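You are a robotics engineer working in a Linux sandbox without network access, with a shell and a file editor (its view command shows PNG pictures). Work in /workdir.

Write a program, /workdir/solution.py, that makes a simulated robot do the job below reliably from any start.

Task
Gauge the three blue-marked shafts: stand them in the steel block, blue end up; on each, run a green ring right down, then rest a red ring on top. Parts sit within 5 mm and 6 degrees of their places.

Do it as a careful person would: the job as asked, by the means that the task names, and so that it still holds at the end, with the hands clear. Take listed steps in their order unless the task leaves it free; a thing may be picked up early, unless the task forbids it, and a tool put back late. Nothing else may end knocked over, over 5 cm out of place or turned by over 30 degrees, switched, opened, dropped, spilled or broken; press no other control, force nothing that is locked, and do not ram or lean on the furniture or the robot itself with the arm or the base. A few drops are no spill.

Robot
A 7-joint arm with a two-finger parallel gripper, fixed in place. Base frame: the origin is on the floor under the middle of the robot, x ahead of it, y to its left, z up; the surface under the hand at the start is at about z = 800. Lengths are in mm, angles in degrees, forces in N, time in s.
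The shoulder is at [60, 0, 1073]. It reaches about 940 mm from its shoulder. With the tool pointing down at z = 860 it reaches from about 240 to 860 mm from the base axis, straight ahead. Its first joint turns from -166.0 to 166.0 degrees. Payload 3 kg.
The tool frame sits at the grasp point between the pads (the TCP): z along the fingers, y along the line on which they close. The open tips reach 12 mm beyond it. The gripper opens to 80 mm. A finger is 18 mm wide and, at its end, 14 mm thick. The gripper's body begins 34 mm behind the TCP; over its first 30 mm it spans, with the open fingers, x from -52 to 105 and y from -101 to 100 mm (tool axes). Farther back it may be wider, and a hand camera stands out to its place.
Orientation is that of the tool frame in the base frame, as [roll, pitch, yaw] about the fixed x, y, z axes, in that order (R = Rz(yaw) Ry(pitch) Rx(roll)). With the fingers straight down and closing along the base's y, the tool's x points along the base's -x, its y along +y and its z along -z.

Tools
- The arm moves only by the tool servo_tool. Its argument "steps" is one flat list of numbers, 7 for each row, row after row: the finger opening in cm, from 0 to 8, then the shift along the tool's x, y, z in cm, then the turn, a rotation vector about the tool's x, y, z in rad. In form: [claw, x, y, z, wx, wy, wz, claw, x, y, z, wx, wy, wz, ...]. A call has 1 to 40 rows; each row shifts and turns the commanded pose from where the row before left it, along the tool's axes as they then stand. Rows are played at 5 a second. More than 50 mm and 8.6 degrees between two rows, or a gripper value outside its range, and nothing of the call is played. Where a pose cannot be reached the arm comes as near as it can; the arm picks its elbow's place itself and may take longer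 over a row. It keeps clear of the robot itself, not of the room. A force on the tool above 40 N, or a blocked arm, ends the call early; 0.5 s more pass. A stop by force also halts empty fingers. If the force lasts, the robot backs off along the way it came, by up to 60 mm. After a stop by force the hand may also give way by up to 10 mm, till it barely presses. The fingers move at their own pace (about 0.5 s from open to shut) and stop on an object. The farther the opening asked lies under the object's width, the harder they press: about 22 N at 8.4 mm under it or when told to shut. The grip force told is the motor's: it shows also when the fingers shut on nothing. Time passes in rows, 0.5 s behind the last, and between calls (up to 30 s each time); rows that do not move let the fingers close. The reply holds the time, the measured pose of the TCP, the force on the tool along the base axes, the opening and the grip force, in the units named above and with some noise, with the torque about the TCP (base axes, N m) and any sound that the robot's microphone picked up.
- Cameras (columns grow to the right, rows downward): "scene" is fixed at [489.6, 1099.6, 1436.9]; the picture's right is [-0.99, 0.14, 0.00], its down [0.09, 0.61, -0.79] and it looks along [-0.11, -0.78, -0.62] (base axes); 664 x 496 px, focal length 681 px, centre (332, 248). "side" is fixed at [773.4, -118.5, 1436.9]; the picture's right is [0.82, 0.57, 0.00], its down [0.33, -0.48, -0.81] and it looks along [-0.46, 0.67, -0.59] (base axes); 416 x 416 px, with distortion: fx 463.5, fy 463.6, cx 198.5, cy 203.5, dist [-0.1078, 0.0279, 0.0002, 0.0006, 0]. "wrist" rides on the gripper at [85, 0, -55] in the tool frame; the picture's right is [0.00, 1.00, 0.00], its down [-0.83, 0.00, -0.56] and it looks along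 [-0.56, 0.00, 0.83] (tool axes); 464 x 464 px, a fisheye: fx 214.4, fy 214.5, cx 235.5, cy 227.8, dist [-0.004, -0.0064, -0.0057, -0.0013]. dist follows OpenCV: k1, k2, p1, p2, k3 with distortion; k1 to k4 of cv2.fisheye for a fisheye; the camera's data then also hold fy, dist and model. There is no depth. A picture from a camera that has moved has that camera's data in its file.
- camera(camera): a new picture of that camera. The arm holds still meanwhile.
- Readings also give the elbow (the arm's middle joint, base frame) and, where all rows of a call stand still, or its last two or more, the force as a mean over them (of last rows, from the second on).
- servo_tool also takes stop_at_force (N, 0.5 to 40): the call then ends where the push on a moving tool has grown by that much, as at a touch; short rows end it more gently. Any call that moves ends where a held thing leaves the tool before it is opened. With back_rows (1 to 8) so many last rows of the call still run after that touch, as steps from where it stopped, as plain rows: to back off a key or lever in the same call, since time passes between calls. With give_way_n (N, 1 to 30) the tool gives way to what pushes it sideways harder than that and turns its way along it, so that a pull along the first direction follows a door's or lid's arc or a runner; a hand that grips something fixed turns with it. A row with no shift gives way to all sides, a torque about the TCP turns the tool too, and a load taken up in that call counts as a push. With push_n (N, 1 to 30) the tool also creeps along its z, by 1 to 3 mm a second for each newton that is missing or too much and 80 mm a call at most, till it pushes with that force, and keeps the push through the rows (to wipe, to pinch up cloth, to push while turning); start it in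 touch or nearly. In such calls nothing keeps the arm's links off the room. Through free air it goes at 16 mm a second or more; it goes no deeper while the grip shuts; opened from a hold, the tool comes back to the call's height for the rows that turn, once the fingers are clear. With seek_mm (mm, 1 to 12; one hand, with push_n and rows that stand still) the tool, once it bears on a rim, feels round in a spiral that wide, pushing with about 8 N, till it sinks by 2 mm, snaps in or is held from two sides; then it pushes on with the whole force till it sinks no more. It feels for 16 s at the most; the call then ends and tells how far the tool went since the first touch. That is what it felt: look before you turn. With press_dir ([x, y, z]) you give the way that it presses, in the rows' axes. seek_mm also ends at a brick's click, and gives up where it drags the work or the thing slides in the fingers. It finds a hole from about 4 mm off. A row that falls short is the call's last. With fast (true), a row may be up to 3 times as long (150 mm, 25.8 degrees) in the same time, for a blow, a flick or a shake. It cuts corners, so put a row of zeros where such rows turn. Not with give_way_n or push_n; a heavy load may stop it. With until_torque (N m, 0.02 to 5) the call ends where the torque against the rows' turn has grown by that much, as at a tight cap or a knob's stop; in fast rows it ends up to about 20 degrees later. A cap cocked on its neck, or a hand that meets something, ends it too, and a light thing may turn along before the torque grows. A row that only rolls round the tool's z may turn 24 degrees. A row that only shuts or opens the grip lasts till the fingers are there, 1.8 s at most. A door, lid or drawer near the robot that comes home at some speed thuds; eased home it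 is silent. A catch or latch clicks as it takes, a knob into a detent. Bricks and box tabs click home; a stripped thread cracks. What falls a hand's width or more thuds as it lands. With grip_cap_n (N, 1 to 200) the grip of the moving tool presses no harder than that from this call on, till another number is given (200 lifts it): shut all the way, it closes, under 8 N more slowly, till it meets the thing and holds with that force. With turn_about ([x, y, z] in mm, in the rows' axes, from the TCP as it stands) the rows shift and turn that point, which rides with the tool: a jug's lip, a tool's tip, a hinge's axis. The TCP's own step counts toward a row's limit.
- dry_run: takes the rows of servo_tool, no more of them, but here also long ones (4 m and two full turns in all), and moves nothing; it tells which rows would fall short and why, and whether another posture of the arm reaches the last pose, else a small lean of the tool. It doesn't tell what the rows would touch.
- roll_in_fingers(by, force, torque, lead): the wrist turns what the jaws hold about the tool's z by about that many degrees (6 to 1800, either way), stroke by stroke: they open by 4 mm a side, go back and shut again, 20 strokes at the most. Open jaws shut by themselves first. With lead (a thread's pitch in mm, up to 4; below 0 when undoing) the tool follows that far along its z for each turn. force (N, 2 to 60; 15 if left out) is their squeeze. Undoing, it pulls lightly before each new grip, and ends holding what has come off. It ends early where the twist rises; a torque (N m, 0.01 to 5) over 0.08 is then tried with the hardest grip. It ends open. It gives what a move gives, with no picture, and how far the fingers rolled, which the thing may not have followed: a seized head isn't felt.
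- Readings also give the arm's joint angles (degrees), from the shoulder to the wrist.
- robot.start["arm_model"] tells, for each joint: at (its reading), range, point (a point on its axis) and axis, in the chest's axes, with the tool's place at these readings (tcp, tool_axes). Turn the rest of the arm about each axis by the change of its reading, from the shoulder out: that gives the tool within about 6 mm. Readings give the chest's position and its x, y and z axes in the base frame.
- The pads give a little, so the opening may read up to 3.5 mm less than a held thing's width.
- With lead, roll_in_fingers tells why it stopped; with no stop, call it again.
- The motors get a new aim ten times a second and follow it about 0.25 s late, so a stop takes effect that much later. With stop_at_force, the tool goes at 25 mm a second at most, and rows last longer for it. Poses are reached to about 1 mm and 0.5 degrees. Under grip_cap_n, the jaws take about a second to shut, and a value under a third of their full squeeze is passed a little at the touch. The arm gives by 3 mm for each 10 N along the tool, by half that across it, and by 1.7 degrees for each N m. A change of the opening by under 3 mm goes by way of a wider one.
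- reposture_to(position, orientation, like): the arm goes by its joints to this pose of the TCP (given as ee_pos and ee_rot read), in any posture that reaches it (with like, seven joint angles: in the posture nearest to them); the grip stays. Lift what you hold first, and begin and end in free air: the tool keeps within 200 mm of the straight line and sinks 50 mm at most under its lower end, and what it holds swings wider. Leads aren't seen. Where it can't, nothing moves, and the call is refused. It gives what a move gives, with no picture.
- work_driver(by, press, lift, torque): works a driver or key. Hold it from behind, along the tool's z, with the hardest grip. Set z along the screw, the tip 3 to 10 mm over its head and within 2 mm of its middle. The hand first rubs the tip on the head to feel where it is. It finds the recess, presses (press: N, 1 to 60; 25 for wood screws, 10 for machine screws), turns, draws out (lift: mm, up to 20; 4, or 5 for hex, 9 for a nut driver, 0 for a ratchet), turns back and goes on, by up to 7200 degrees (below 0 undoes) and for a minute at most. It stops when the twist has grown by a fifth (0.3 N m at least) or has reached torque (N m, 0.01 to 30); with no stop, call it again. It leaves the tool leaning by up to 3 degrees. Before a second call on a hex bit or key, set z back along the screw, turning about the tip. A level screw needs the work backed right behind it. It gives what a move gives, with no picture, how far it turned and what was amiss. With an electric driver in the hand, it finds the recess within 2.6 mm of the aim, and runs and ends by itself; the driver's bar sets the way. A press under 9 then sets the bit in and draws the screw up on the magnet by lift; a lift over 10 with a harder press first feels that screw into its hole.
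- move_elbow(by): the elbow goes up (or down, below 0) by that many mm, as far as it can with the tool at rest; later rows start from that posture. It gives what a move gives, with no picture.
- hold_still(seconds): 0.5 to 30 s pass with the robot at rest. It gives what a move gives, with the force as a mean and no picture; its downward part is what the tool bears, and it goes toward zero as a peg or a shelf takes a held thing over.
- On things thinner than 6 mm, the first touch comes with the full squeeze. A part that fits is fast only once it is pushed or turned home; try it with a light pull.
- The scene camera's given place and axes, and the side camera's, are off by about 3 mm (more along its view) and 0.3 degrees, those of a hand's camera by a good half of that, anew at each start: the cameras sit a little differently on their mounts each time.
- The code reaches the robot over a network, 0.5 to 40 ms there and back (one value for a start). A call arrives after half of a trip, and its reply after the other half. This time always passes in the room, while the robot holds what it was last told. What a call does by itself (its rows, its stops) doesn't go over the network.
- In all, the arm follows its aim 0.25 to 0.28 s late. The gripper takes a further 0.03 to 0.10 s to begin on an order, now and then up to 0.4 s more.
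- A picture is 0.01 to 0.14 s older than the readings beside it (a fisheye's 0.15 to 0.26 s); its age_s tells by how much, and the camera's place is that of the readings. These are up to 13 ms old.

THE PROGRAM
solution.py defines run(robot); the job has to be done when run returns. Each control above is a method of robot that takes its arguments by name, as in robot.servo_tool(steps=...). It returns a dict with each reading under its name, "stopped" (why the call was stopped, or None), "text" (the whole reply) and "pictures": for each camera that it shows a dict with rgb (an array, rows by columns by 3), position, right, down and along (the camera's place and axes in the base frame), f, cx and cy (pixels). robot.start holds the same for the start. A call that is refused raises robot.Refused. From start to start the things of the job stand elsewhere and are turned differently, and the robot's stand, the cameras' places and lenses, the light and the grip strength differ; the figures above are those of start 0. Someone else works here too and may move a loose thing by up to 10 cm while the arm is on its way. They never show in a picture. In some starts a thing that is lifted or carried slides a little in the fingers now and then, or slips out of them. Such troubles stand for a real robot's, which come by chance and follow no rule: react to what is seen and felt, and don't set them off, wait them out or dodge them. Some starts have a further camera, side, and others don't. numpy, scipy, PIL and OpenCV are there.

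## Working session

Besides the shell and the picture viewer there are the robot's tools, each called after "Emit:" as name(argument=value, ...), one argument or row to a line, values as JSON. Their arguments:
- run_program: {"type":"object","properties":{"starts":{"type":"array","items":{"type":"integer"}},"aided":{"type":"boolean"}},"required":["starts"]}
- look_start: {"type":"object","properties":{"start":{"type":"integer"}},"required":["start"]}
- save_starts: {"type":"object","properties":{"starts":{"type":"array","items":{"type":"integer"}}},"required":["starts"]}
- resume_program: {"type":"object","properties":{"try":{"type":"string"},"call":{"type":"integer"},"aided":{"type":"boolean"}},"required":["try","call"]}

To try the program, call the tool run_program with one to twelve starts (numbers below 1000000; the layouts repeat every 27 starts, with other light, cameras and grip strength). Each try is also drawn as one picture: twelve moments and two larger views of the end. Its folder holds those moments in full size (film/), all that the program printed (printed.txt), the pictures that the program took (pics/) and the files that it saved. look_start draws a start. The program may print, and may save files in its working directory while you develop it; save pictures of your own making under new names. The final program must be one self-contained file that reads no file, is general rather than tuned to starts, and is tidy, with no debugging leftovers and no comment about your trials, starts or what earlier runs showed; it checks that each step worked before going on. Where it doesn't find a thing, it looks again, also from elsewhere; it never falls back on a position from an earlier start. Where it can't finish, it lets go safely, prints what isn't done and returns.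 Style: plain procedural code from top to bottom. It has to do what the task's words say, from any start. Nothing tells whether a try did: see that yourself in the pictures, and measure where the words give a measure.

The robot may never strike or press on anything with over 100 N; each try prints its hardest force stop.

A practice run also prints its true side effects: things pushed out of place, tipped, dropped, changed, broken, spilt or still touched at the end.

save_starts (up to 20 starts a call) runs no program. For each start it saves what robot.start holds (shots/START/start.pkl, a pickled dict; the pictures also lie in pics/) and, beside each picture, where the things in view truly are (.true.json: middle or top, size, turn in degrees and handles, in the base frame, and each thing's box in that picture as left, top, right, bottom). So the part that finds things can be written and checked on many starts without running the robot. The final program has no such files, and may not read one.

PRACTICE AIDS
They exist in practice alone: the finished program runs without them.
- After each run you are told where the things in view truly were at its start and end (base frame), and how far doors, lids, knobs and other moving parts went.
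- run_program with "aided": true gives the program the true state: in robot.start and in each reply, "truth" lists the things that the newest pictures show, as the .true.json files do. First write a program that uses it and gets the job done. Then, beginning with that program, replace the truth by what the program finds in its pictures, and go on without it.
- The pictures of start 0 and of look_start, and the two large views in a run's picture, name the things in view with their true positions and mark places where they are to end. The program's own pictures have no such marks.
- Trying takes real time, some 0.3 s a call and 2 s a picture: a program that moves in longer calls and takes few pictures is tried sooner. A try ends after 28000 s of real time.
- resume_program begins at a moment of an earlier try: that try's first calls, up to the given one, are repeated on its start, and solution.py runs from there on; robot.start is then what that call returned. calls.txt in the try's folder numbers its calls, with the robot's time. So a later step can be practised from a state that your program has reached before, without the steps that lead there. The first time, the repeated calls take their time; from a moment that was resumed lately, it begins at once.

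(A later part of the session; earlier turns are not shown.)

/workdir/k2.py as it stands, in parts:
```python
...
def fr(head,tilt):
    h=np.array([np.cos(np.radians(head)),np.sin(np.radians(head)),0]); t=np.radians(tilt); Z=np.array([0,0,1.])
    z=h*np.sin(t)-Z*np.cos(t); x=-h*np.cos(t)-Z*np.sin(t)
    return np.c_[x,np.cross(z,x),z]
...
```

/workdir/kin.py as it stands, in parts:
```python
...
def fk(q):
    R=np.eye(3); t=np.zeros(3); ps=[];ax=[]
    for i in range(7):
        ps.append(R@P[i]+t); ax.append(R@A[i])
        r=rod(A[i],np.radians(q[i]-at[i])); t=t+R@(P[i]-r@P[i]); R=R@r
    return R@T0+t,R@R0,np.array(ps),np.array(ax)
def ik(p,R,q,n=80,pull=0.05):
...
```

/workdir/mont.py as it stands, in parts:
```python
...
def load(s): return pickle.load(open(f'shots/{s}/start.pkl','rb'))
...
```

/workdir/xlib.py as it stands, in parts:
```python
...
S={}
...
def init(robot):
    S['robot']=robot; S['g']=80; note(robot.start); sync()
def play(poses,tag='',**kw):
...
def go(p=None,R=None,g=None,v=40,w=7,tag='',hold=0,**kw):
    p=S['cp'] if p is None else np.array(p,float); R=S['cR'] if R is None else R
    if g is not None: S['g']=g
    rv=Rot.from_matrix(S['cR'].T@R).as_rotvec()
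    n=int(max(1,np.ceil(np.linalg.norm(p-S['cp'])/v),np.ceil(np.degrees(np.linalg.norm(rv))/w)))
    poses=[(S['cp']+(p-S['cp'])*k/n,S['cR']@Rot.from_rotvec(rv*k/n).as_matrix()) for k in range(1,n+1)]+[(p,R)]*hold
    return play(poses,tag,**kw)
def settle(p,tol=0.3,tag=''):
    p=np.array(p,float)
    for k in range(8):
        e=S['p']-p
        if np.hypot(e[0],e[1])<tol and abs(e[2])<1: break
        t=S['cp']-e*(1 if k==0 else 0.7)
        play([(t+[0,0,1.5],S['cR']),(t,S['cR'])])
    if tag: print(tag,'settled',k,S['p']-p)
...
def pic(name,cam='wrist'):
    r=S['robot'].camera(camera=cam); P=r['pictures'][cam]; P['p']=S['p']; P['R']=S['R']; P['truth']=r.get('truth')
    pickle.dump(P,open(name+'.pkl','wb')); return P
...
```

View /workdir/v/z.png

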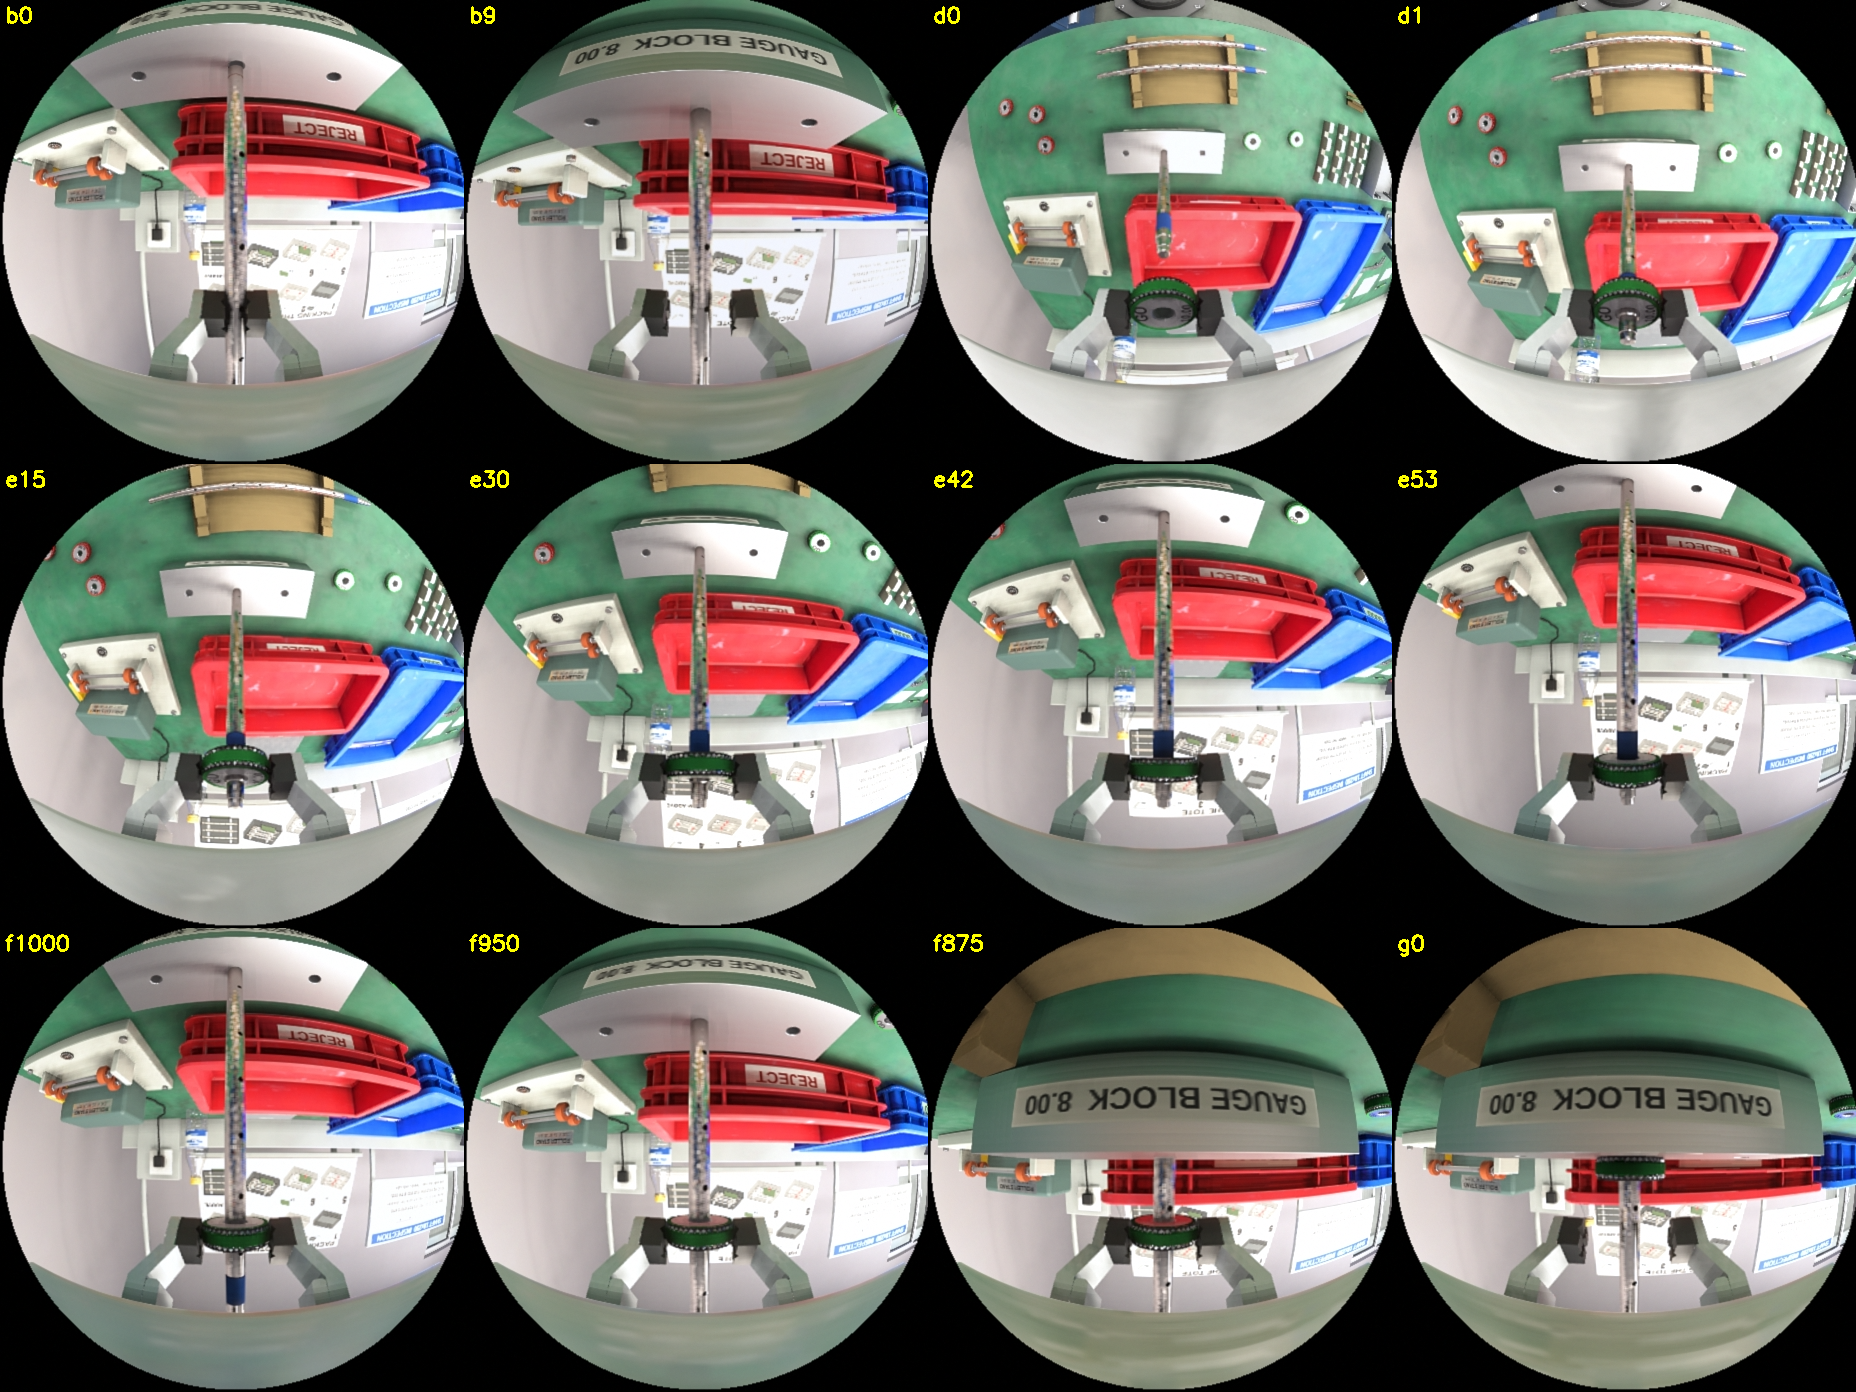

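View /workdir/v/m.png

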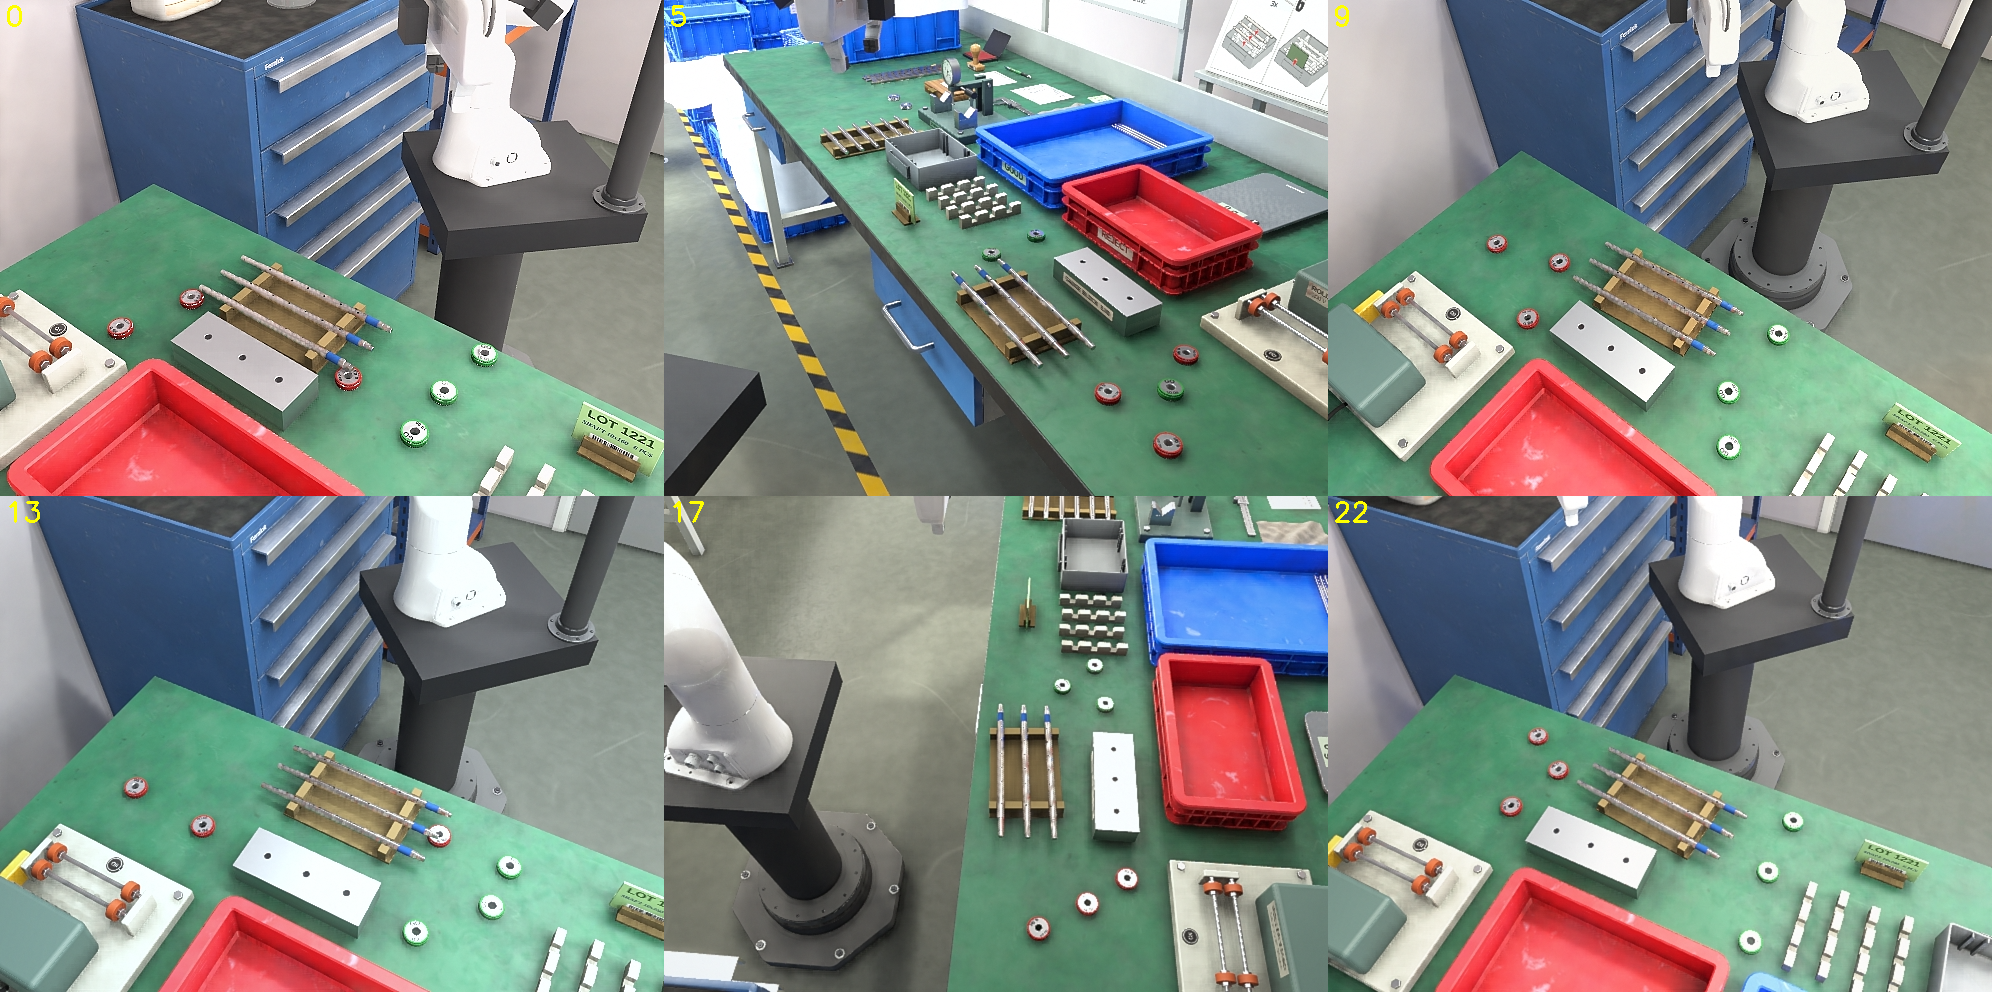

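```bash
cd /workdir && mkdir -p dev && cat > dev/p1_geom.py <<'EOF'
# ---------------------------------------------------------------- geometry and pictures

def unit(v):
    return v / np.linalg.norm(v, axis=-1, keepdims=True)


def level(heading):
    return np.array([np.cos(np.radians(heading)), np.sin(np.radians(heading)), 0.0])


def bearing(v):
    return np.degrees(np.arctan2(v[1], v[0]))


def wrap(angle):
    return (angle + 180) % 360 - 180


def frame(heading, tilt):
    """Tool axes: fingers down, swung towards the heading by tilt, closing across the heading."""
    h, t = level(heading), np.radians(tilt)
    z = h * np.sin(t) - UP * np.cos(t)
    x = -h * np.cos(t) - UP * np.sin(t)
    return np.c_[x, np.cross(z, x), z]


def make_view(picture, on_hand):
    return dict(picture, img=picture["rgb"].astype(np.float32), on_hand=on_hand,
                eye=np.array(picture["position"], float),
                axes=np.array([picture["right"], picture["down"], picture["along"]], float))


def camera_pose(view, mount=None):
    """Place and axes of a view's camera; the hand camera's are corrected by its measured mount."""
    if not view["on_hand"]:
        return view["eye"], view["axes"]
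    mount = state["mount"] if mount is None else mount
    return view["eye"] + mount[:3] @ view["axes"], Rot.from_rotvec(mount[3:]).as_matrix() @ view["axes"]


def project(view, points, mount=None):
    eye, axes = camera_pose(view, mount)
    x, y, z = np.moveaxis((points - eye) @ axes.T, -1, 0)
    k = view.get("dist", [0] * 5)
    if view.get("model") == "fisheye":
        r = np.hypot(x, y) + 1e-9
        t = np.arctan2(r, z)
        s = t * np.polyval([k[3], k[2], k[1], k[0], 1], t * t) / r
        u, v, seen = x * s, y * s, t < 1.07
    else:
        u, v = x / np.maximum(z, 1), y / np.maximum(z, 1)
        r2 = u * u + v * v
        s, seen = np.polyval([k[4], k[1], k[0], 1], r2), (z > 1) & (r2 < 1)
        u, v = (u * s + 2 * k[2] * u * v + k[3] * (r2 + 2 * u * u),
                v * s + 2 * k[3] * u * v + k[2] * (r2 + 2 * v * v))
    pixels = np.stack([view["f"] * u + view["cx"], view.get("fy", view["f"]) * v + view["cy"]], -1)
    return pixels, seen


def sample(view, points, image=None):
    """Colours at a 2-D array of points in space; NaN where the camera doesn't see them."""
    pixels, seen = project(view, points)
    image = view["img"] if image is None else image
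    seen = seen & (pixels > 0).all(-1) & (pixels < np.array(image.shape[1::-1]) - 1).all(-1)
    out = cv2.remap(image, pixels.astype(np.float32), None, cv2.INTER_CUBIC)
    out[~seen] = np.nan
    return out


def plan_grid(centre, half, step):
    """Level square grid of points round a centre."""
    t = np.arange(-half, half + step / 2, step)
    return np.asarray(centre, float) + np.stack([*np.meshgrid(t, t), np.zeros((len(t), len(t)))], -1)


def circle(n):
    return np.array([level(a) for a in np.arange(n) * 360 / n])


def peaks(score, least, apart):
    top = (score >= cv2.dilate(score, np.ones((apart, apart), np.uint8))) & (score > least)
    rows, cols = np.nonzero(top)
    order = np.argsort(-score[rows, cols])
    return rows[order], cols[order]


def round_about(image, radius, n=12):
    """The image as seen at n places on a circle about each pixel."""
    return np.array([np.roll(image, np.round(-radius * d[1::-1]).astype(int), (0, 1)) for d in circle(n)])

EOF
cat > dev/head.py <<'EOF'
import cv2
import numpy as np
from scipy.optimize import least_squares
from scipy.spatial.transform import Rotation as Rot

UP = np.array([0.0, 0.0, 1.0])
BENCH = 800.0
BLOCK_TOP = BENCH + 38
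HOLE_PITCH = 56.0
state = {"mount": np.zeros(6)}

EOF
cat > dev/t_block.py <<'EOF'
import pickle,json,glob,time
exec(open('dev/head.py').read()); exec(open('dev/p1_geom.py').read())
np.set_printoptions(suppress=True,precision=1,linewidth=200)
def find_hole_rows(view, centre, half, step=1.5):
    grid = plan_grid([centre[0], centre[1], BLOCK_TOP], half, step)
    grey = sample(view, grid).mean(-1)
    core = cv2.GaussianBlur(grey, (0, 0), 2 / step)
    around = round_about(core, 11 / step)
    dark = np.nan_to_num((2 * around.min(0) - around.mean(0) - core) / (around.mean(0) + 10))
    rows, cols = (i[:150] for i in peaks(dark, 0.08, int(12 / step)))
    spots, depth = grid[rows, cols], dark[rows, cols]
    found = []
    gaps = np.linalg.norm(spots[:, None] - spots, axis=-1)
    for i, j in np.argwhere(np.triu(abs(gaps - 2 * HOLE_PITCH) < 9)):
        off = np.linalg.norm(spots - (spots[i] + spots[j]) / 2, axis=1)
        k = off.argmin()
        if off[k] > 3:
            continue
        a = unit(spots[j] - spots[i])
        lanes = spots[k] + np.arange(-76, 77, 2)[None, :, None] * a + np.array([-20, -13, 13, 20])[:, None, None] * np.cross(UP, a)
        top = sample(view, lanes).mean(-1)
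        rough = np.nanmean(abs(top[:, 3:] - top[:, :-3])) / np.nanmean(top)
        found.append((depth[[i, j, k]].min() / (1 + (rough / 0.04) ** 2), spots[[i, k, j]],rough))
    return sorted(found, key=lambda f: -f[0])
for s in range(40):
    d=pickle.load(open(f'shots/{s}/start.pkl','rb'))
    tb=None
    for f in glob.glob(f'shots/{s}/pics/*.true.json'):
        for t in json.load(open(f))['things']:
            if t['name']=='gauge block': tb=t['centre']
    out=f'{s} {tb}'
    for cam,P in d['pictures'].items():
        t0=time.time()
        F=find_hole_rows(make_view(P,cam=='wrist'),[350,100],800)
        out+=f' |{cam} '+' '.join('%.2f%s'%(f[0],f[1][1][:2].round().astype(int)) for f in F[:2])
    print(out,'%.1f'%(time.time()-t0))
EOF
python3 dev/t_block.py 2>&1 | grep -v Warn
```

```text
0 [515.0, 543.0, 819.0] |scene 0.52[516 539] |wrist 0.33[512 539] |side 0.68[510 540] 0.4
1 None |scene 0.56[516 616] |wrist  |side 0.41[513 616] 0.5
2 [515.0, 543.0, 819.0] |scene 0.40[510 546] |wrist 0.34[513 544] |side 0.49[514 545] 0.4
3 [479.0, 578.0, 819.0] |scene 0.58[482 575] |wrist 0.12[474 576] |side 0.48[478 580] 0.5
4 [479.0, 508.0, 819.0] |scene 0.47[484 498] |wrist 0.31[472 508] |side 0.39[478 509] 0.4
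5 None |scene 0.57[621 430] |wrist 0.19[618 438] |side 0.55[622 432] 0.4
6 [585.0, 472.0, 819.0] |scene 0.66[585 472] |wrist 0.20[584 473] |side 0.40[584 473] 0.4
7 [479.0, 437.0, 819.0] |scene 0.59[476 442] |wrist 0.39[476 434] |side 0.65[480 434] 0.5
8 None |scene 0.66[588 473] 0.03[159 112] |wrist 0.22[579 468] |side 0.42[585 473] 0.5
9 [515.0, 614.0, 819.0] |scene 0.54[512 617] |wrist 0.28[513 614] |side 0.47[516 612] 0.5
10 None |scene 0.48[621 503] |wrist  |side 0.36[621 508] 0.5
11 None |scene 0.46[552 368] |wrist 0.32[546 364] |side 0.51[548 372] 0.4
12 [515.0, 614.0, 819.0] |scene 0.39[510 614] |wrist 0.17[516 611] |side 0.39[516 611] 0.5
13 None |scene 0.52[478 574] |wrist 0.30[482 580] |side 0.31[477 580] 0.4
14 None |scene 0.55[582 539] |wrist 0.27[582 536] |side 0.46[585 544] 0.5
15 None |scene 0.45[588 398] |wrist 0.30[582 395] |side 0.51[586 404] 0.5
16 None |scene 0.40[616 504] |wrist  |side 0.34[622 515] 0.4
17 None |scene 0.56[704 -84] |wrist  |side 0.47[696 -79] 0.5
18 [515.0, 543.0, 819.0] |scene 0.41[520 542] |wrist 0.30[516 542] |side 0.33[510 542] 0.5
19 None |scene 0.43[483 509] |wrist  |side 0.62[478 512] 0.4
20 [621.0, 508.0, 819.0] |scene 0.39[620 509] |wrist  |side 0.42[616 504] 0.4
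21 [444.0, 543.0, 819.0] |scene 0.47[446 548] |wrist 0.30[441 542] |side 0.40[444 542] 0.4
22 None |scene 0.52[520 620] |wrist 0.28[510 617] |side 0.51[516 614] 0.5
23 [515.0, 472.0, 819.0] |scene 0.46[514 473] |wrist 0.47[513 468] |side 0.57[516 474] 0.4
24 None |scene 0.51[584 612] |wrist  |side 0.45[585 618] 0.4
25 None |scene 0.61[549 512] |wrist  |side 0.47[552 510] 0.5
26 None |scene 0.41[454 470] |wrist  |side 0.61[442 470] 0.4
27 [515.0, 543.0, 819.0] |scene 0.51[513 544] |wrist 0.26[512 539] |side 0.48[510 546] 0.5
28 None |scene 0.52[514 616] 0.14[476 654] |wrist 0.09[513 611] |side 0.43[519 611] 0.5
29 [515.0, 543.0, 819.0] |scene 0.45[513 539] |wrist 0.30[513 540] |side 0.47[513 545] 0.4
30 None |scene 0.37[477 580] |wrist  |side 0.44[477 580] 0.4
31 None |scene 0.60[471 514] |wrist  |side 0.39[482 509] 0.4
32 None |scene 0.44[624 428] |wrist 0.20[618 432] |side 0.57[620 437] 0.5
33 None |scene 0.47[580 484] 0.08[ 520 -368] |wrist 0.36[582 466] |side 0.48[582 473] 0.5
34 [479.0, 437.0, 819.0] |scene 0.52[483 434] |wrist 0.40[477 431] |side 0.50[477 437] 0.4
35 [585.0, 472.0, 819.0] |scene 0.56[586 472] |wrist 0.20[580 473] |side 0.59[580 472] 0.4
36 [515.0, 614.0, 819.0] |scene 0.55[510 614] 0.03[394 305] |wrist 0.42[516 612] |side 0.28[508 617] 0.4
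37 [621.0, 508.0, 819.0] |scene 0.61[624 512] |wrist 0.21[616 506] |side 0.33[622 509] 0.4
38 [550.0, 366.0, 819.0] |scene 0.41[543 366] |wrist 0.22[546 364] |side 0.50[546 364] 0.4
39 None |scene 0.42[519 617] 0.03[558 578] |wrist 0.29[512 605] |side 0.46[516 616] 0.4
```

```bash
cd /workdir && cat runs/010_start2/printed.txt | cut -c1-220 | tail -32; python3 - <<'EOF'
import pickle,numpy as np
d=pickle.load(open('shots/0/start.pkl','rb'))
print(d['arm_model']); print(d.keys())
for s in range(0,40,3):
    d=pickle.load(open(f'shots/{s}/start.pkl','rb')); print(s,d['chest position'],d['ee_pos'],d['joint angles'], d['arm_model']['at'])
EOF
cat runs/007_start3/printed.txt | cut -c1-260 | tail -40
```

```text
erect t 20.0 [ 479.2  507.3 1069.4] [ 179.9   56.  -134.7] F [ 1.5 -0.3 -1.8] T [0.05, 0.05, 0.04] gap 9.9 26.2 [94, 15, -48, 131, -15, -18, 25]  []
  hop 0 aim 0.0 0.0 at 0.25 0.09 -3.92 [-0.5 -0.3 -1.7] False
ins t 32.9 [513.8 541.7 932.6] [ 179.9   56.2 -134.7] F [-0.6  1.3  4.4] T [0.07, 0.0, -0.02] gap 9.9 26.0 [77, 39, -33, 119, -14, -31, 32]  []
open t 34.7 [513.8 541.7 932.6] [ 179.9   56.2 -134.8] F [0.  0.3 0.4] T [0.0, -0.01, -0.01] gap 29.4 0.0 [77, 39, -33, 119, -14, -31, 32]  []
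{'name': 'blue-marked shaft', 'centre': [515.0, 543.0, 933.0], 'size': [250.0, 10.0, 10.0], 'yaw': 0.0, 'tilt': 90, 'foot_top_z': [808.0, 1058.0]}
upright t 39.7 [ 493.8  521.8 1102.7] [-180.    -0.3 -134.8] F [ 0.2  0.4 -0.1] T [-0.02, 0.01, -0.01] gap 29.4 0.1 [80, 27, -39, 81, 17, 76, -4]  []
close t 50.4 [297.  592.8 812.8] [-180.    -0.3 -134.8] F [-0.2 -0.   0.1] T [0.03, 0.0, -0.02] gap 31.3 26.0 [94, 41, -28, 105, 28, 41, 5]  []
ring [-0.2  0.   7.8]
s settled 6 [-0.1  0.2 -0.3]
thread t 64.0 [ 514.7  542.5 1046.4] [-179.8   -0.1 -135.2] F [-0.8  0.6 -0.9] T [0.02, 0.01, 0.01] gap 31.3 26.0 [78, 36, -39, 78, 22, 73, -6]  []
hold t 65.1 [ 514.7  542.5 1046.2] [-179.8   -0.1 -135.2] F [ 0.2 -0.2 -0.4] T [-0.01, 0.0, -0.01] gap 31.3 25.7 [78, 36, -39, 78, 22, 73, -6]  []
thread t 65.9 [ 513.9  542.1 1047. ] [-179.8   -0.1 -135.2] F [-0.2  0.3 -0.7] T [-0.01, 0.04, 0.0] gap 31.3 25.4 [78, 35, -39, 78, 22, 73, -6]  []
light t 67.3 [ 513.9  542.1 1046.8] [-179.8   -0.1 -134.7] F [ 0.1  0.  -0.5] T [0.01, -0.01, -0.07] gap 32.0 3.6 [78, 35, -39, 78, 22, 73, -7]  []
swing t 69.2 [ 513.   541.1 1046.7] [-179.7   14.7 -134.7] F [-0.3 -0.3 -0.9] T [0.01, 0.0, -0.02] gap 32.0 4.3 [85, 27, -41, 96, 21, 48, -7]  []
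swing t 71.2 [ 512.2  540.2 1046.4] [ 179.9   29.6 -134.9] F [ 0.  -0.4  0.1] T [0.02, 0.01, 0.02] gap 32.0 3.2 [88, 22, -40, 109, 23, 25, -10]  []
swing t 73.2 [ 511.3  539.8 1045.2] [-179.9   41.7 -134.6] F [ 0.3 -0.2 -0. ] T [-0.01, -0.01, -0.04] gap 32.0 3.6 [85, 20, -33, 116, 30, 5, -16]  []
swing t 75.3 [ 510.1  539.2 1044.5] [ 180.    52.5 -135.1] F [ 0.  -0.1 -0.8] T [-0.02, 0.02, -0.01] gap 31.9 3.2 [64, 19, -8, 119, 35, -13, -25]  []
run t 78.1 [ 509.8  539.  1003.8] [ 180.    52.5 -135.1] F [-0.1  0.3 -0.2] T [0.01, 0.0, -0.02] gap 31.9 3.7 [55, 23, 1, 120, 30, -18, -22]  []
run t 81.1 [508.9 537.9 953.6] [ 180.    52.5 -135.1] F [-0.1  0.2 -0.1] T [0.0, -0.02, 0.01] gap 31.2 1.9 [46, 30, 10, 119, 29, -25, -24]  []
run t 84.1 [509.9 536.7 903.6] [ 180.    52.5 -135.1] F [-0.1  0.1 -0.5] T [-0.02, 0.01, 0.01] gap 31.2 2.0 [44, 37, 12, 118, 24, -30, -22]  []
run t 86.1 [510.4 537.4 878.3] [ 180.    52.5 -135.1] F [ 0.1  0.3 -0.4] T [0.0, 0.01, -0.01] gap 31.2 2.2 [43, 41, 13, 116, 22, -32, -21]  []
open t 87.2 [510.4 537.4 878.3] [-179.5   52.9 -134.7] F [-0.3 -0.2  0. ] T [0.01, -0.01, 0.01] gap 40.3 0.0 [43, 41, 13, 116, 22, -33, -21]  []
{'at': [63.52, -10.12, 1.17, 121.02, 0.22, 69.09, 64.58], 'range': [[-164.0, 164.0], [-99.0, 99.0], [-164.0, 164.0], [6.0, 174.0], [-164.0, 164.0], [-33.0, 179.0], [-209.0, 119.0]], 'point': [[60.0, 0.0, 0.0], [60.0, 0.0, 0.0], [35.2, -49.7, 311.1], [69.9, 23.7, 325.6], [236.2, 374.5, 265.7], [236.2, 374.5, 265.7], [274.0, 454.0, 158.7]], 'axis': [[0.0, 0.0, 1.0], [-0.8951, 0.4459, 0.0], [-0.0783, -0.1573, 0.9844], [-0.9039, 0.4278, -0.0036], [0.4008, 0.8438, -0.3568], [-0.9033, 0.4291, 0.0], [0.0001, 0.0001, -1.0]], 'slides': [False, False, False, False, False, False, False], 'tcp': [274.0, 454.0, 58.7], 'tool_axes': [[-1.0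, -0.0001, -0.0001], [-0.0001, 1.0, 0.0001], [0.0001, 0.0001, -1.0]]}
dict_keys(['stopped', 'text', 'time_s', 'ee_pos', 'ee_rot', 'wrist_force', 'torque', 'finger_gap', 'finger_force', 'joint angles', 'elbow', 'chest position', 'chest axes', 'pictures', 'arm_model'])
0 [0.0, 0.1, 1073.0] [273.9, 453.8, 1131.8] [63.5, -10.1, 1.2, 121.0, 0.2, 69.1, 64.6] [63.52, -10.12, 1.17, 121.02, 0.22, 69.09, 64.58]
3 [0.1, 0.0, 1072.9] [177.4, 515.9, 1120.4] [77.1, -5.1, 0.0, 117.1, 0.0, 68.0, 77.2] [77.14, -5.06, 0.04, 117.1, 0.0, 67.95, 77.18]
6 [-0.1, -0.1, 1072.8] [350.9, 421.6, 1116.7] [54.4, -7.8, 0.9, 120.8, 0.1, 67.0, 55.3] [54.43, -7.84, 0.91, 120.8, 0.13, 67.03, 55.28]
9 [0.1, -0.1, 1072.8] [343.3, 322.0, 1111.5] [48.5, -22.4, 0.1, 136.0, 0.0, 66.4, 48.6] [48.5, -22.41, 0.09, 136.02, 0.04, 66.37, 48.56]
12 [0.3, 0.0, 1073.1] [349.2, 336.6, 1126.0] [48.6, -20.1, 0.7, 131.8, 0.2, 68.3, 49.1] [48.57, -20.14, 0.67, 131.83, 0.25, 68.32, 49.12]
15 [0.2, 0.1, 1073.1] [435.5, -51.2, 1126.0] [-5.9, -32.2, -1.7, 141.8, -0.9, 70.4, -7.0] [-5.87, -32.19, -1.66, 141.8, -0.93, 70.4, -6.98]
18 [0.1, -0.0, 1073.0] [370.9, 417.1, 1113.9] [52.7, -6.4, 0.6, 119.6, 0.1, 66.8, 53.2] [52.69, -6.39, 0.57, 119.57, 0.07, 66.81, 53.22]
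21 [-0.0, 0.0, 1073.0] [344.5, 359.4, 1144.8] [50.9, -18.1, 0.6, 127.1, 0.2, 71.0, 51.4] [50.9, -18.09, 0.61, 127.1, 0.2, 71.01, 51.39]
24 [-0.1, 0.2, 1072.9] [120.2, 494.5, 1132.3] [74.0, -10.9, 8.5, 121.6, 1.7, 69.2, 81.7] [73.97, -10.95, 8.49, 121.63, 1.72, 69.22, 81.69]
27 [0.0, 0.1, 1072.9] [336.4, 447.6, 1086.8] [58.2, -4.4, 0.1, 121.3, 0.0, 63.0, 58.3] [58.17, -4.36, 0.15, 121.31, 0.01, 63.04, 58.31]
30 [0.1, 0.0, 1073.1] [22.1, 378.4, 1137.1] [63.8, -36.4, 26.3, 139.6, 15.8, 74.4, 81.2] [63.82, -36.36, 26.31, 139.65, 15.83, 74.37, 81.16]
33 [0.1, 0.1, 1073.1] [471.1, -0.8, 1070.5] [-0.4, -23.7, 0.2, 143.3, 0.1, 60.4, -0.2] [-0.37, -23.68, 0.23, 143.32, 0.1, 60.38, -0.21]
36 [-0.1, -0.0, 1073.0] [456.9, 321.2, 1104.1] [37.8, -7.7, 1.1, 122.5, 0.2, 65.2, 38.8] [37.85, -7.75, 1.07, 122.54, 0.16, 65.2, 38.84]
39 [0.1, 0.1, 1073.2] [432.7, 219.0, 1082.7] [28.9, -20.5, 1.4, 138.6, 0.6, 61.9, 29.9] [28.92, -20.46, 1.4, 138.57, 0.56, 61.88, 29.95]
start t 0.0 [177.4, 515.9, 1120.4] [-180.0, 0.0, 180.0] F [-0.5, -0.4, 0.0] T [-0.02, 0.0, -0.07] gap 80.3 0.0 [77.1, -5.1, 0.0, 117.1, 0.0, 68.0, 77.2]  []
```

```bash
cd /workdir && cat runs/006_start2/printed.txt | cut -c1-260 | tail -50; cat k2.py; ls runs/004_start2
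```

```text
start t 0.0 [440.3, 203.6, 1068.2] [-180.0, 0.0, 180.0] F [-0.5, 0.2, 0.2] T [0.01, -0.01, 0.04] gap 79.9 0.1 [26.4, -19.8, 1.6, 140.2, 0.6, 59.6, 27.6]  []
 t 2.8 d [ 74.7 339.4 -68.2] err [-0.6 -1.2 -0.7] [-0.  -0.   0.1] 
still t 4.3 d [0. 0. 0.] err [-0.4 -1.5 -0.5] [-0.  -0.   0.1] 
still t 5.9 d [0. 0. 0.] err [-0.4 -1.5 -0.5] [-0.  -0.   0.1] 
small t 6.7 d [0.4 0.  0. ] err [-0.1 -0.4 -0.3] [-0.  -0.   0.1] 
small t 7.4 d [0.4 0.  0. ] err [-0.5 -0.4 -0.4] [-0.  -0.   0.1] 
small t 8.2 d [0.4 0.  0. ] err [-0.9 -0.4 -0.4] [-0.  -0.   0.1] 
small t 9.0 d [0.4 0.  0. ] err [ 0.3 -0.5 -0.3] [-0.  -0.   0.1] 
small t 9.7 d [0.4 0.  0. ] err [-0.1 -0.4 -0.3] [-0.  -0.   0.1] 
small t 10.5 d [0.4 0.  0. ] err [ 0.3 -0.3 -0.4] [-0.  -0.   0.1] 
small t 11.2 d [0.4 0.  0. ] err [ 0.  -0.2 -0.3] [-0.  -0.   0.1] 
small t 12.0 d [0.4 0.  0. ] err [-0.4 -0.3 -0.3] [-0.  -0.   0.1] 
small t 12.8 d [ 0.  -0.4  0. ] err [-0.3 -0.6  0. ] [-0.  -0.   0.1] 
small t 13.5 d [ 0.  -0.4  0. ] err [-0.3 -0.5  0.9] [-0.  -0.   0.1] 
small t 14.3 d [ 0.  -0.4  0. ] err [-0.3 -0.  -0.2] [-0.  -0.   0.1] 
small t 15.0 d [ 0.  -0.4  0. ] err [-0.1 -0.6 -0.2] [-0.  -0.   0.1] 
small t 15.8 d [ 0.  -0.4  0. ] err [-0.2 -0.1 -0.2] [-0.  -0.   0.1] 
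small t 16.6 d [ 0.  -0.4  0. ] err [-0.2  0.2 -0.3] [-0.  -0.   0.1] 
3mm t 17.3 d [ 0.  0. -3.] err [-0.3  0.4 -0.6] [-0. -0.  0.] 
3mm t 18.1 d [ 0.  0. -3.] err [-0.2 -0.8 -1.6] [-0.  -0.   0.1] 
3mm t 18.8 d [ 0.  0. -3.] err [-0.3 -0.3 -0.5] [-0.  -0.   0.1] 
3mm t 19.6 d [ 0.  0. -3.] err [ 0.9 -0.2 -1.5] [-0.  -0.   0.1] 
slow t 21.6 d [  0.   0. -20.] err [-0.8 -0.2 -0.6] [-0.  -0.   0.1] 
slow t 23.5 d [  0.   0. -20.] err [ 0.3  0.4 -1.2] [-0.  -0.   0.1] 
slowF t 25.5 d [  0.   0. -20.] err [ 0.8  0.3 -1.8] [-0.  -0.   0.1] 
slowF t 27.4 d [  0.   0. -20.] err [ 0.  -0.1 -2.2] [-0.  -0.   0.1] 
up t 29.4 d [ -3.2   2.4 182. ] err [ 0.8  2.2 -0.7] [-0.  -0.   0.1] 
dn t 31.0 d [  0.   0. -90.] err [ 2.  -0.2 -1.4] [0. 0. 0.] 
left t 33.1 d [-215.   47.    0.] err [2.7 0.4 0.1] [0.  0.  0.1] 
dn t 34.9 d [   0.    0. -140.] err [-0.7  0.2 -2. ] [0.  0.  0.1] 
back t 37.2 d [215. -47. 140.] err [ 1.9 -1.  -0.4] [0. 0. 0.] 
up t 38.8 d [ 0.  0. 90.] err [ 1.2  2.6 -0.4] [0.  0.  0.1] 
dn t 40.4 d [  0.   0. -90.] err [ 1.1  1.7 -0.6] [0.  0.  0.1] 
left t 42.5 d [-215.   47.    0.] err [-0.1 -1.4 -1.1] [0.  0.  0.1] 
dn t 44.3 d [   0.    0. -140.] err [ 0.1  0.1 -2.6] [0.  0.  0.1] 
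back t 46.6 d [215. -47. 140.] err [ 2.1 -1.3 -2.2] [0. 0. 0.] 
up t 47.4 d [ 0.  0. 30.] err [-0.8 -0.4 -0.1] [-0.  -0.   0.1] 
dn10 t 48.6 d [  0.   0. -30.] err [-1.8 -0.3 -1.1] [-0.07 -0.07  0.1 ] 
up t 49.3 d [ 0.  0. 30.] err [-0.3 -1.1  0.2] [-0. -0.  0.] 
dn10 t 50.5 d [  0.   0. -30.] err [ 1.3  0.4 -2.2] [-0.07 -0.07  0.1 ] 
up t 51.2 d [ 0.  0. 30.] err [-0.6  1.1 -3.1] [0. 0. 0.] 
dn10 t 52.4 d [  0.   0. -30.] err [ 1.3  0.4 -2.8] [-0.07 -0.07  0.1 ] 
from kin import *
def fr(head,tilt):
    h=np.array([np.cos(np.radians(head)),np.sin(np.radians(head)),0]); t=np.radians(tilt); Z=np.array([0,0,1.])
    z=h*np.sin(t)-Z*np.cos(t); x=-h*np.cos(t)-Z*np.sin(t)
    return np.c_[x,np.cross(z,x),z]
if __name__=='__main__':
  for blk in [(420,380),(479,437),(444,543),(515,543),(621,508),(650,600)]:
    for th in [52,60]:
        s=''
        for z in [875,930,990,1050,1100]:
            q,e,ps=ik(np.array([*blk,z]),fr(45,th),[45,20,0,110,0,20,0],pull=0)
            s+=' | %d q4 %3.0f q6 %3.0f q3 %3.0f e%.0f'%(z,q[3],q[5],q[2],e)
        print(blk,th,s)
a0.pkl
a1.pkl
a2.pkl
a3.pkl
a4.pkl
a5.pkl
a6.pkl
a7.pkl
a8.pkl
a9.pkl
a9s.pkl
b0.pkl
b0s.pkl
b1.pkl
calls.txt
film
film.png
pics
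printed.txt
solution.py
```

```bash
cd /workdir && cat > k3.py <<'EOF'
from kin import *
from k2 import fr
from scipy.optimize import minimize
def lowest(xy,head,th,q0):
    R=fr(head,th)
    def con(q):
        p,RR,_,_=fk(q); return np.r_[(p[:2]-xy)/100,Rot.from_matrix(R@RR.T).as_rotvec()]
    r=minimize(lambda q:fk(q)[0][2]/100,q0,constraints=[{'type':'eq','fun':con},{'type':'ineq','fun':lambda q:(fk(q)[0][2]-850)/100},{'type':'ineq','fun':lambda q:(fk(q)[2][3][2]-1050)/100}],bounds=[tuple(r) for r in rng],method='SLSQP',options=dict(maxiter=300,ftol=1e-9))
    return fk(r.x)[0][2],r.x,fk(r.x)[2][3]
h=np.array([.7071,.7071]); v=np.array([-.7071,.7071])
for u in [648,698,748,798]:
  for vv in [-130,0,100]:
    for th in [50,54]:
        xy=(u-6)*h+vv*v
        q0,e,_=ik(np.array([*xy,1040]),fr(45,th),[45,20,0,110,0,20,0],pull=0)
        zs=None
        q=q0
        for z in range(1040,849,-5):
            q,e,_=ik(np.array([*xy,z]),fr(45,th),q,pull=0,n=20)
            if q[5]<-32.5: break
        s='u %d v %d th %d planar limit %d q6top %.0f'%(u,vv,th,z,q0[5])
        for sg in [1,-1]:
            q1,e,_=ik(np.array([*xy,1000]),fr(45,th),[45+sg*40,20,-sg*40,110,0,-10,0],pull=0)
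            z,q,el=lowest(xy,45,th,q1); s+=' | %.0f %s'%(z,q.round().astype(int))
        print(s)
EOF
python3 k3.py
```

```text
u 648 v -130 th 50 planar limit 910 q6top -15 | 910 [  5  29  31 139   0 -33 -19] | 910 [  5  29  31 139   0 -33 -19]
u 648 v -130 th 54 planar limit 960 q6top -22 | 958 [ -3  24  39 141   0 -33 -19] | 958 [ -3  24  39 141   0 -33 -19]
u 648 v 0 th 50 planar limit 925 q6top -17 | 923 [ 67  23 -17 141   0 -33   9] | 923 [ 67  23 -17 141   0 -33   9]
u 648 v 0 th 54 planar limit 975 q6top -23 | 971 [ 73  18 -24 143   0 -33   9] | 971 [ 73  18 -24 143   0 -33   9]
u 648 v 100 th 50 planar limit 900 q6top -13 | 876 [ 99  39 -39 136   0 -33  31] | 876 [ 99  39 -39 136   0 -33  31]
u 648 v 100 th 54 planar limit 930 q6top -19 | 928 [106  35 -47 138   0 -33  31] | 928 [106  35 -47 138   0 -33  31]
u 698 v -130 th 50 planar limit 865 q6top -13 | 860 [ 15  40  23 127   0 -33 -19] | 860 [ 15  40  23 127   0 -33 -19]
u 698 v -130 th 54 planar limit 920 q6top -19 | 919 [ 10  33  28 130   0 -33 -19] | 919 [ 10  33  28 130   0 -33 -19]
u 698 v 0 th 50 planar limit 880 q6top -14 | 877 [ 61  35 -12 129   0 -33   9] | 877 [ 61  35 -12 129   0 -33   9]
u 698 v 0 th 54 planar limit 935 q6top -20 | 934 [ 64  28 -15 132   0 -33   9] | 934 [ 64  28 -15 132   0 -33   9]
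u 698 v 100 th 50 planar limit 850 q6top -10 | 850 [ 84  43 -25 124   8 -31  20] | 850 [ 70  41  -6 122  24 -33  -4]
u 698 v 100 th 54 planar limit 885 q6top -16 | 882 [ 95  44 -38 126   0 -33  32] | 882 [ 95  44 -38 126   0 -33  32]
u 748 v -130 th 50 planar limit 850 q6top -9 | 850 [ 33  44   0 115 -18 -29   8] | 850 [ 22  45  16 116  -3 -28 -14]
u 748 v -130 th 54 planar limit 860 q6top -15 | 857 [ 17  47  23 116   0 -33 -20] | 857 [ 17  47  23 116   0 -33 -20]
u 748 v 0 th 50 planar limit 850 q6top -10 | 850 [ 59  44 -12 117  -2 -30  11] | 850 [ 48  43   3 116  12 -30  -8]
u 748 v 0 th 54 planar limit 880 q6top -16 | 878 [ 59  41 -12 119   0 -33  10] | 878 [ 59  41 -12 119   0 -33  10]
u 748 v 100 th 50 planar limit 850 q6top -7 | 850 [ 79  47 -21 114   8 -25  16] | 850 [ 67  45  -5 111  27 -27 -10]
u 748 v 100 th 54 planar limit 850 q6top -13 | 850 [ 82  50 -25 114   7 -30  20] | 850 [ 66  47  -4 111  25 -33  -8]
u 798 v -130 th 50 planar limit 850 q6top -5 | 850 [ 30  49   6 104 -14 -22   3] | 850 [ 26  49  13 104  -5 -22 -10]
u 798 v -130 th 54 planar limit 850 q6top -11 | 850 [ 32  51   2 103 -17 -28   7] | 850 [ 24  51  15 104  -5 -27 -12]
u 798 v 0 th 50 planar limit 850 q6top -6 | 850 [ 55  48  -8 105   0 -23   7] | 850 [ 51  48  -1 105   9 -23  -4]
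u 798 v 0 th 54 planar limit 850 q6top -12 | 850 [ 57  50 -10 105   0 -29  10] | 850 [ 49  50   2 105  10 -29  -7]
u 798 v 100 th 50 planar limit 850 q6top -3 | 850 [ 74  52 -19 102  10 -19  13] | 850 [ 71  51 -13 101  21 -20  -1]
u 798 v 100 th 54 planar limit 850 q6top -9 | 850 [ 76  54 -21 102   9 -25  16] | 850 [ 68  52  -8 100  25 -26  -7]
```

```bash
cd /workdir && cat > e7.py <<'EOF'
def run(robot):
    init(robot); S['g']=0
    blk=np.array([514.6,543.0,838.]); ring=np.array([-0.2,0,7.8])
    go(R=frame(45,0))
    for off in [(0,0),(0.5,0),(0,-0.5),(1,0),(0,1),(-1.5,0),(0,-1.5),(2,0),(-2.5,0),(3,0),(0,0)]:
        t=np.array([blk[0]+off[0],blk[1]+off[1],1067])-S['cR']@ring; go(t); settle(t,0.25)
        r=go(S['cp']-[0,0,29],v=2,stop_at_force=4)
        c=S['p']+S['R']@ring
        print(off,'ring bottom %.1f'%(c[2]-5),'xy %.2f %.2f'%tuple((c-blk)[:2]),'F',r['wrist_force'],bool(r['stopped']))
        if r['stopped'] and c[2]<1053:
            r=go(S['cp']-[0,0,8],v=1,stop_at_force=10); c=S['p']+S['R']@ring
            print('   harder: bottom %.1f'%(c[2]-5),'xy %.2f %.2f'%tuple((c-blk)[:2]),'F',r['wrist_force'],bool(r['stopped']))
        if off!=(0,0) or 'once' not in S: go([*S['cp'][:2],1076],v=6)
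        S['once']=1
    if S['p'][2]>1050: return
    go(hold=3,tag='light',grip_cap_n=3)
    c=S['cp']+S['cR']@ring
    def swing(a0,a1,**k): return play([(c-frame(45,a)@ring,frame(45,a)) for a in np.linspace(a0,a1,int(abs(a1-a0)/3)+2)[1:]]+[(c-frame(45,a1)@ring,frame(45,a1))]*3,tag='swing%d'%a1,**k)
    swing(0,53)
    print(robot.dry_run(steps=[0,*(S['cR'].T@[0,0,-4.5]),0,0,0]*7))
    go([S['cp'][0],S['cp'][1],960],v=5,hold=2,tag='run',stop_at_force=8)
    c=S['cp']+S['cR']@ring
    for a in range(53,38,-2):
        r=swing(a,a-2); 
        if a in(49,45): pic('s%d'%(a-2),'side'); pic('c%d'%(a-2),'scene')
        if np.linalg.norm(r['mean force'])>3: break
EOF
cat xlib.py e7.py > solution.py
```

```text
(no output)
```

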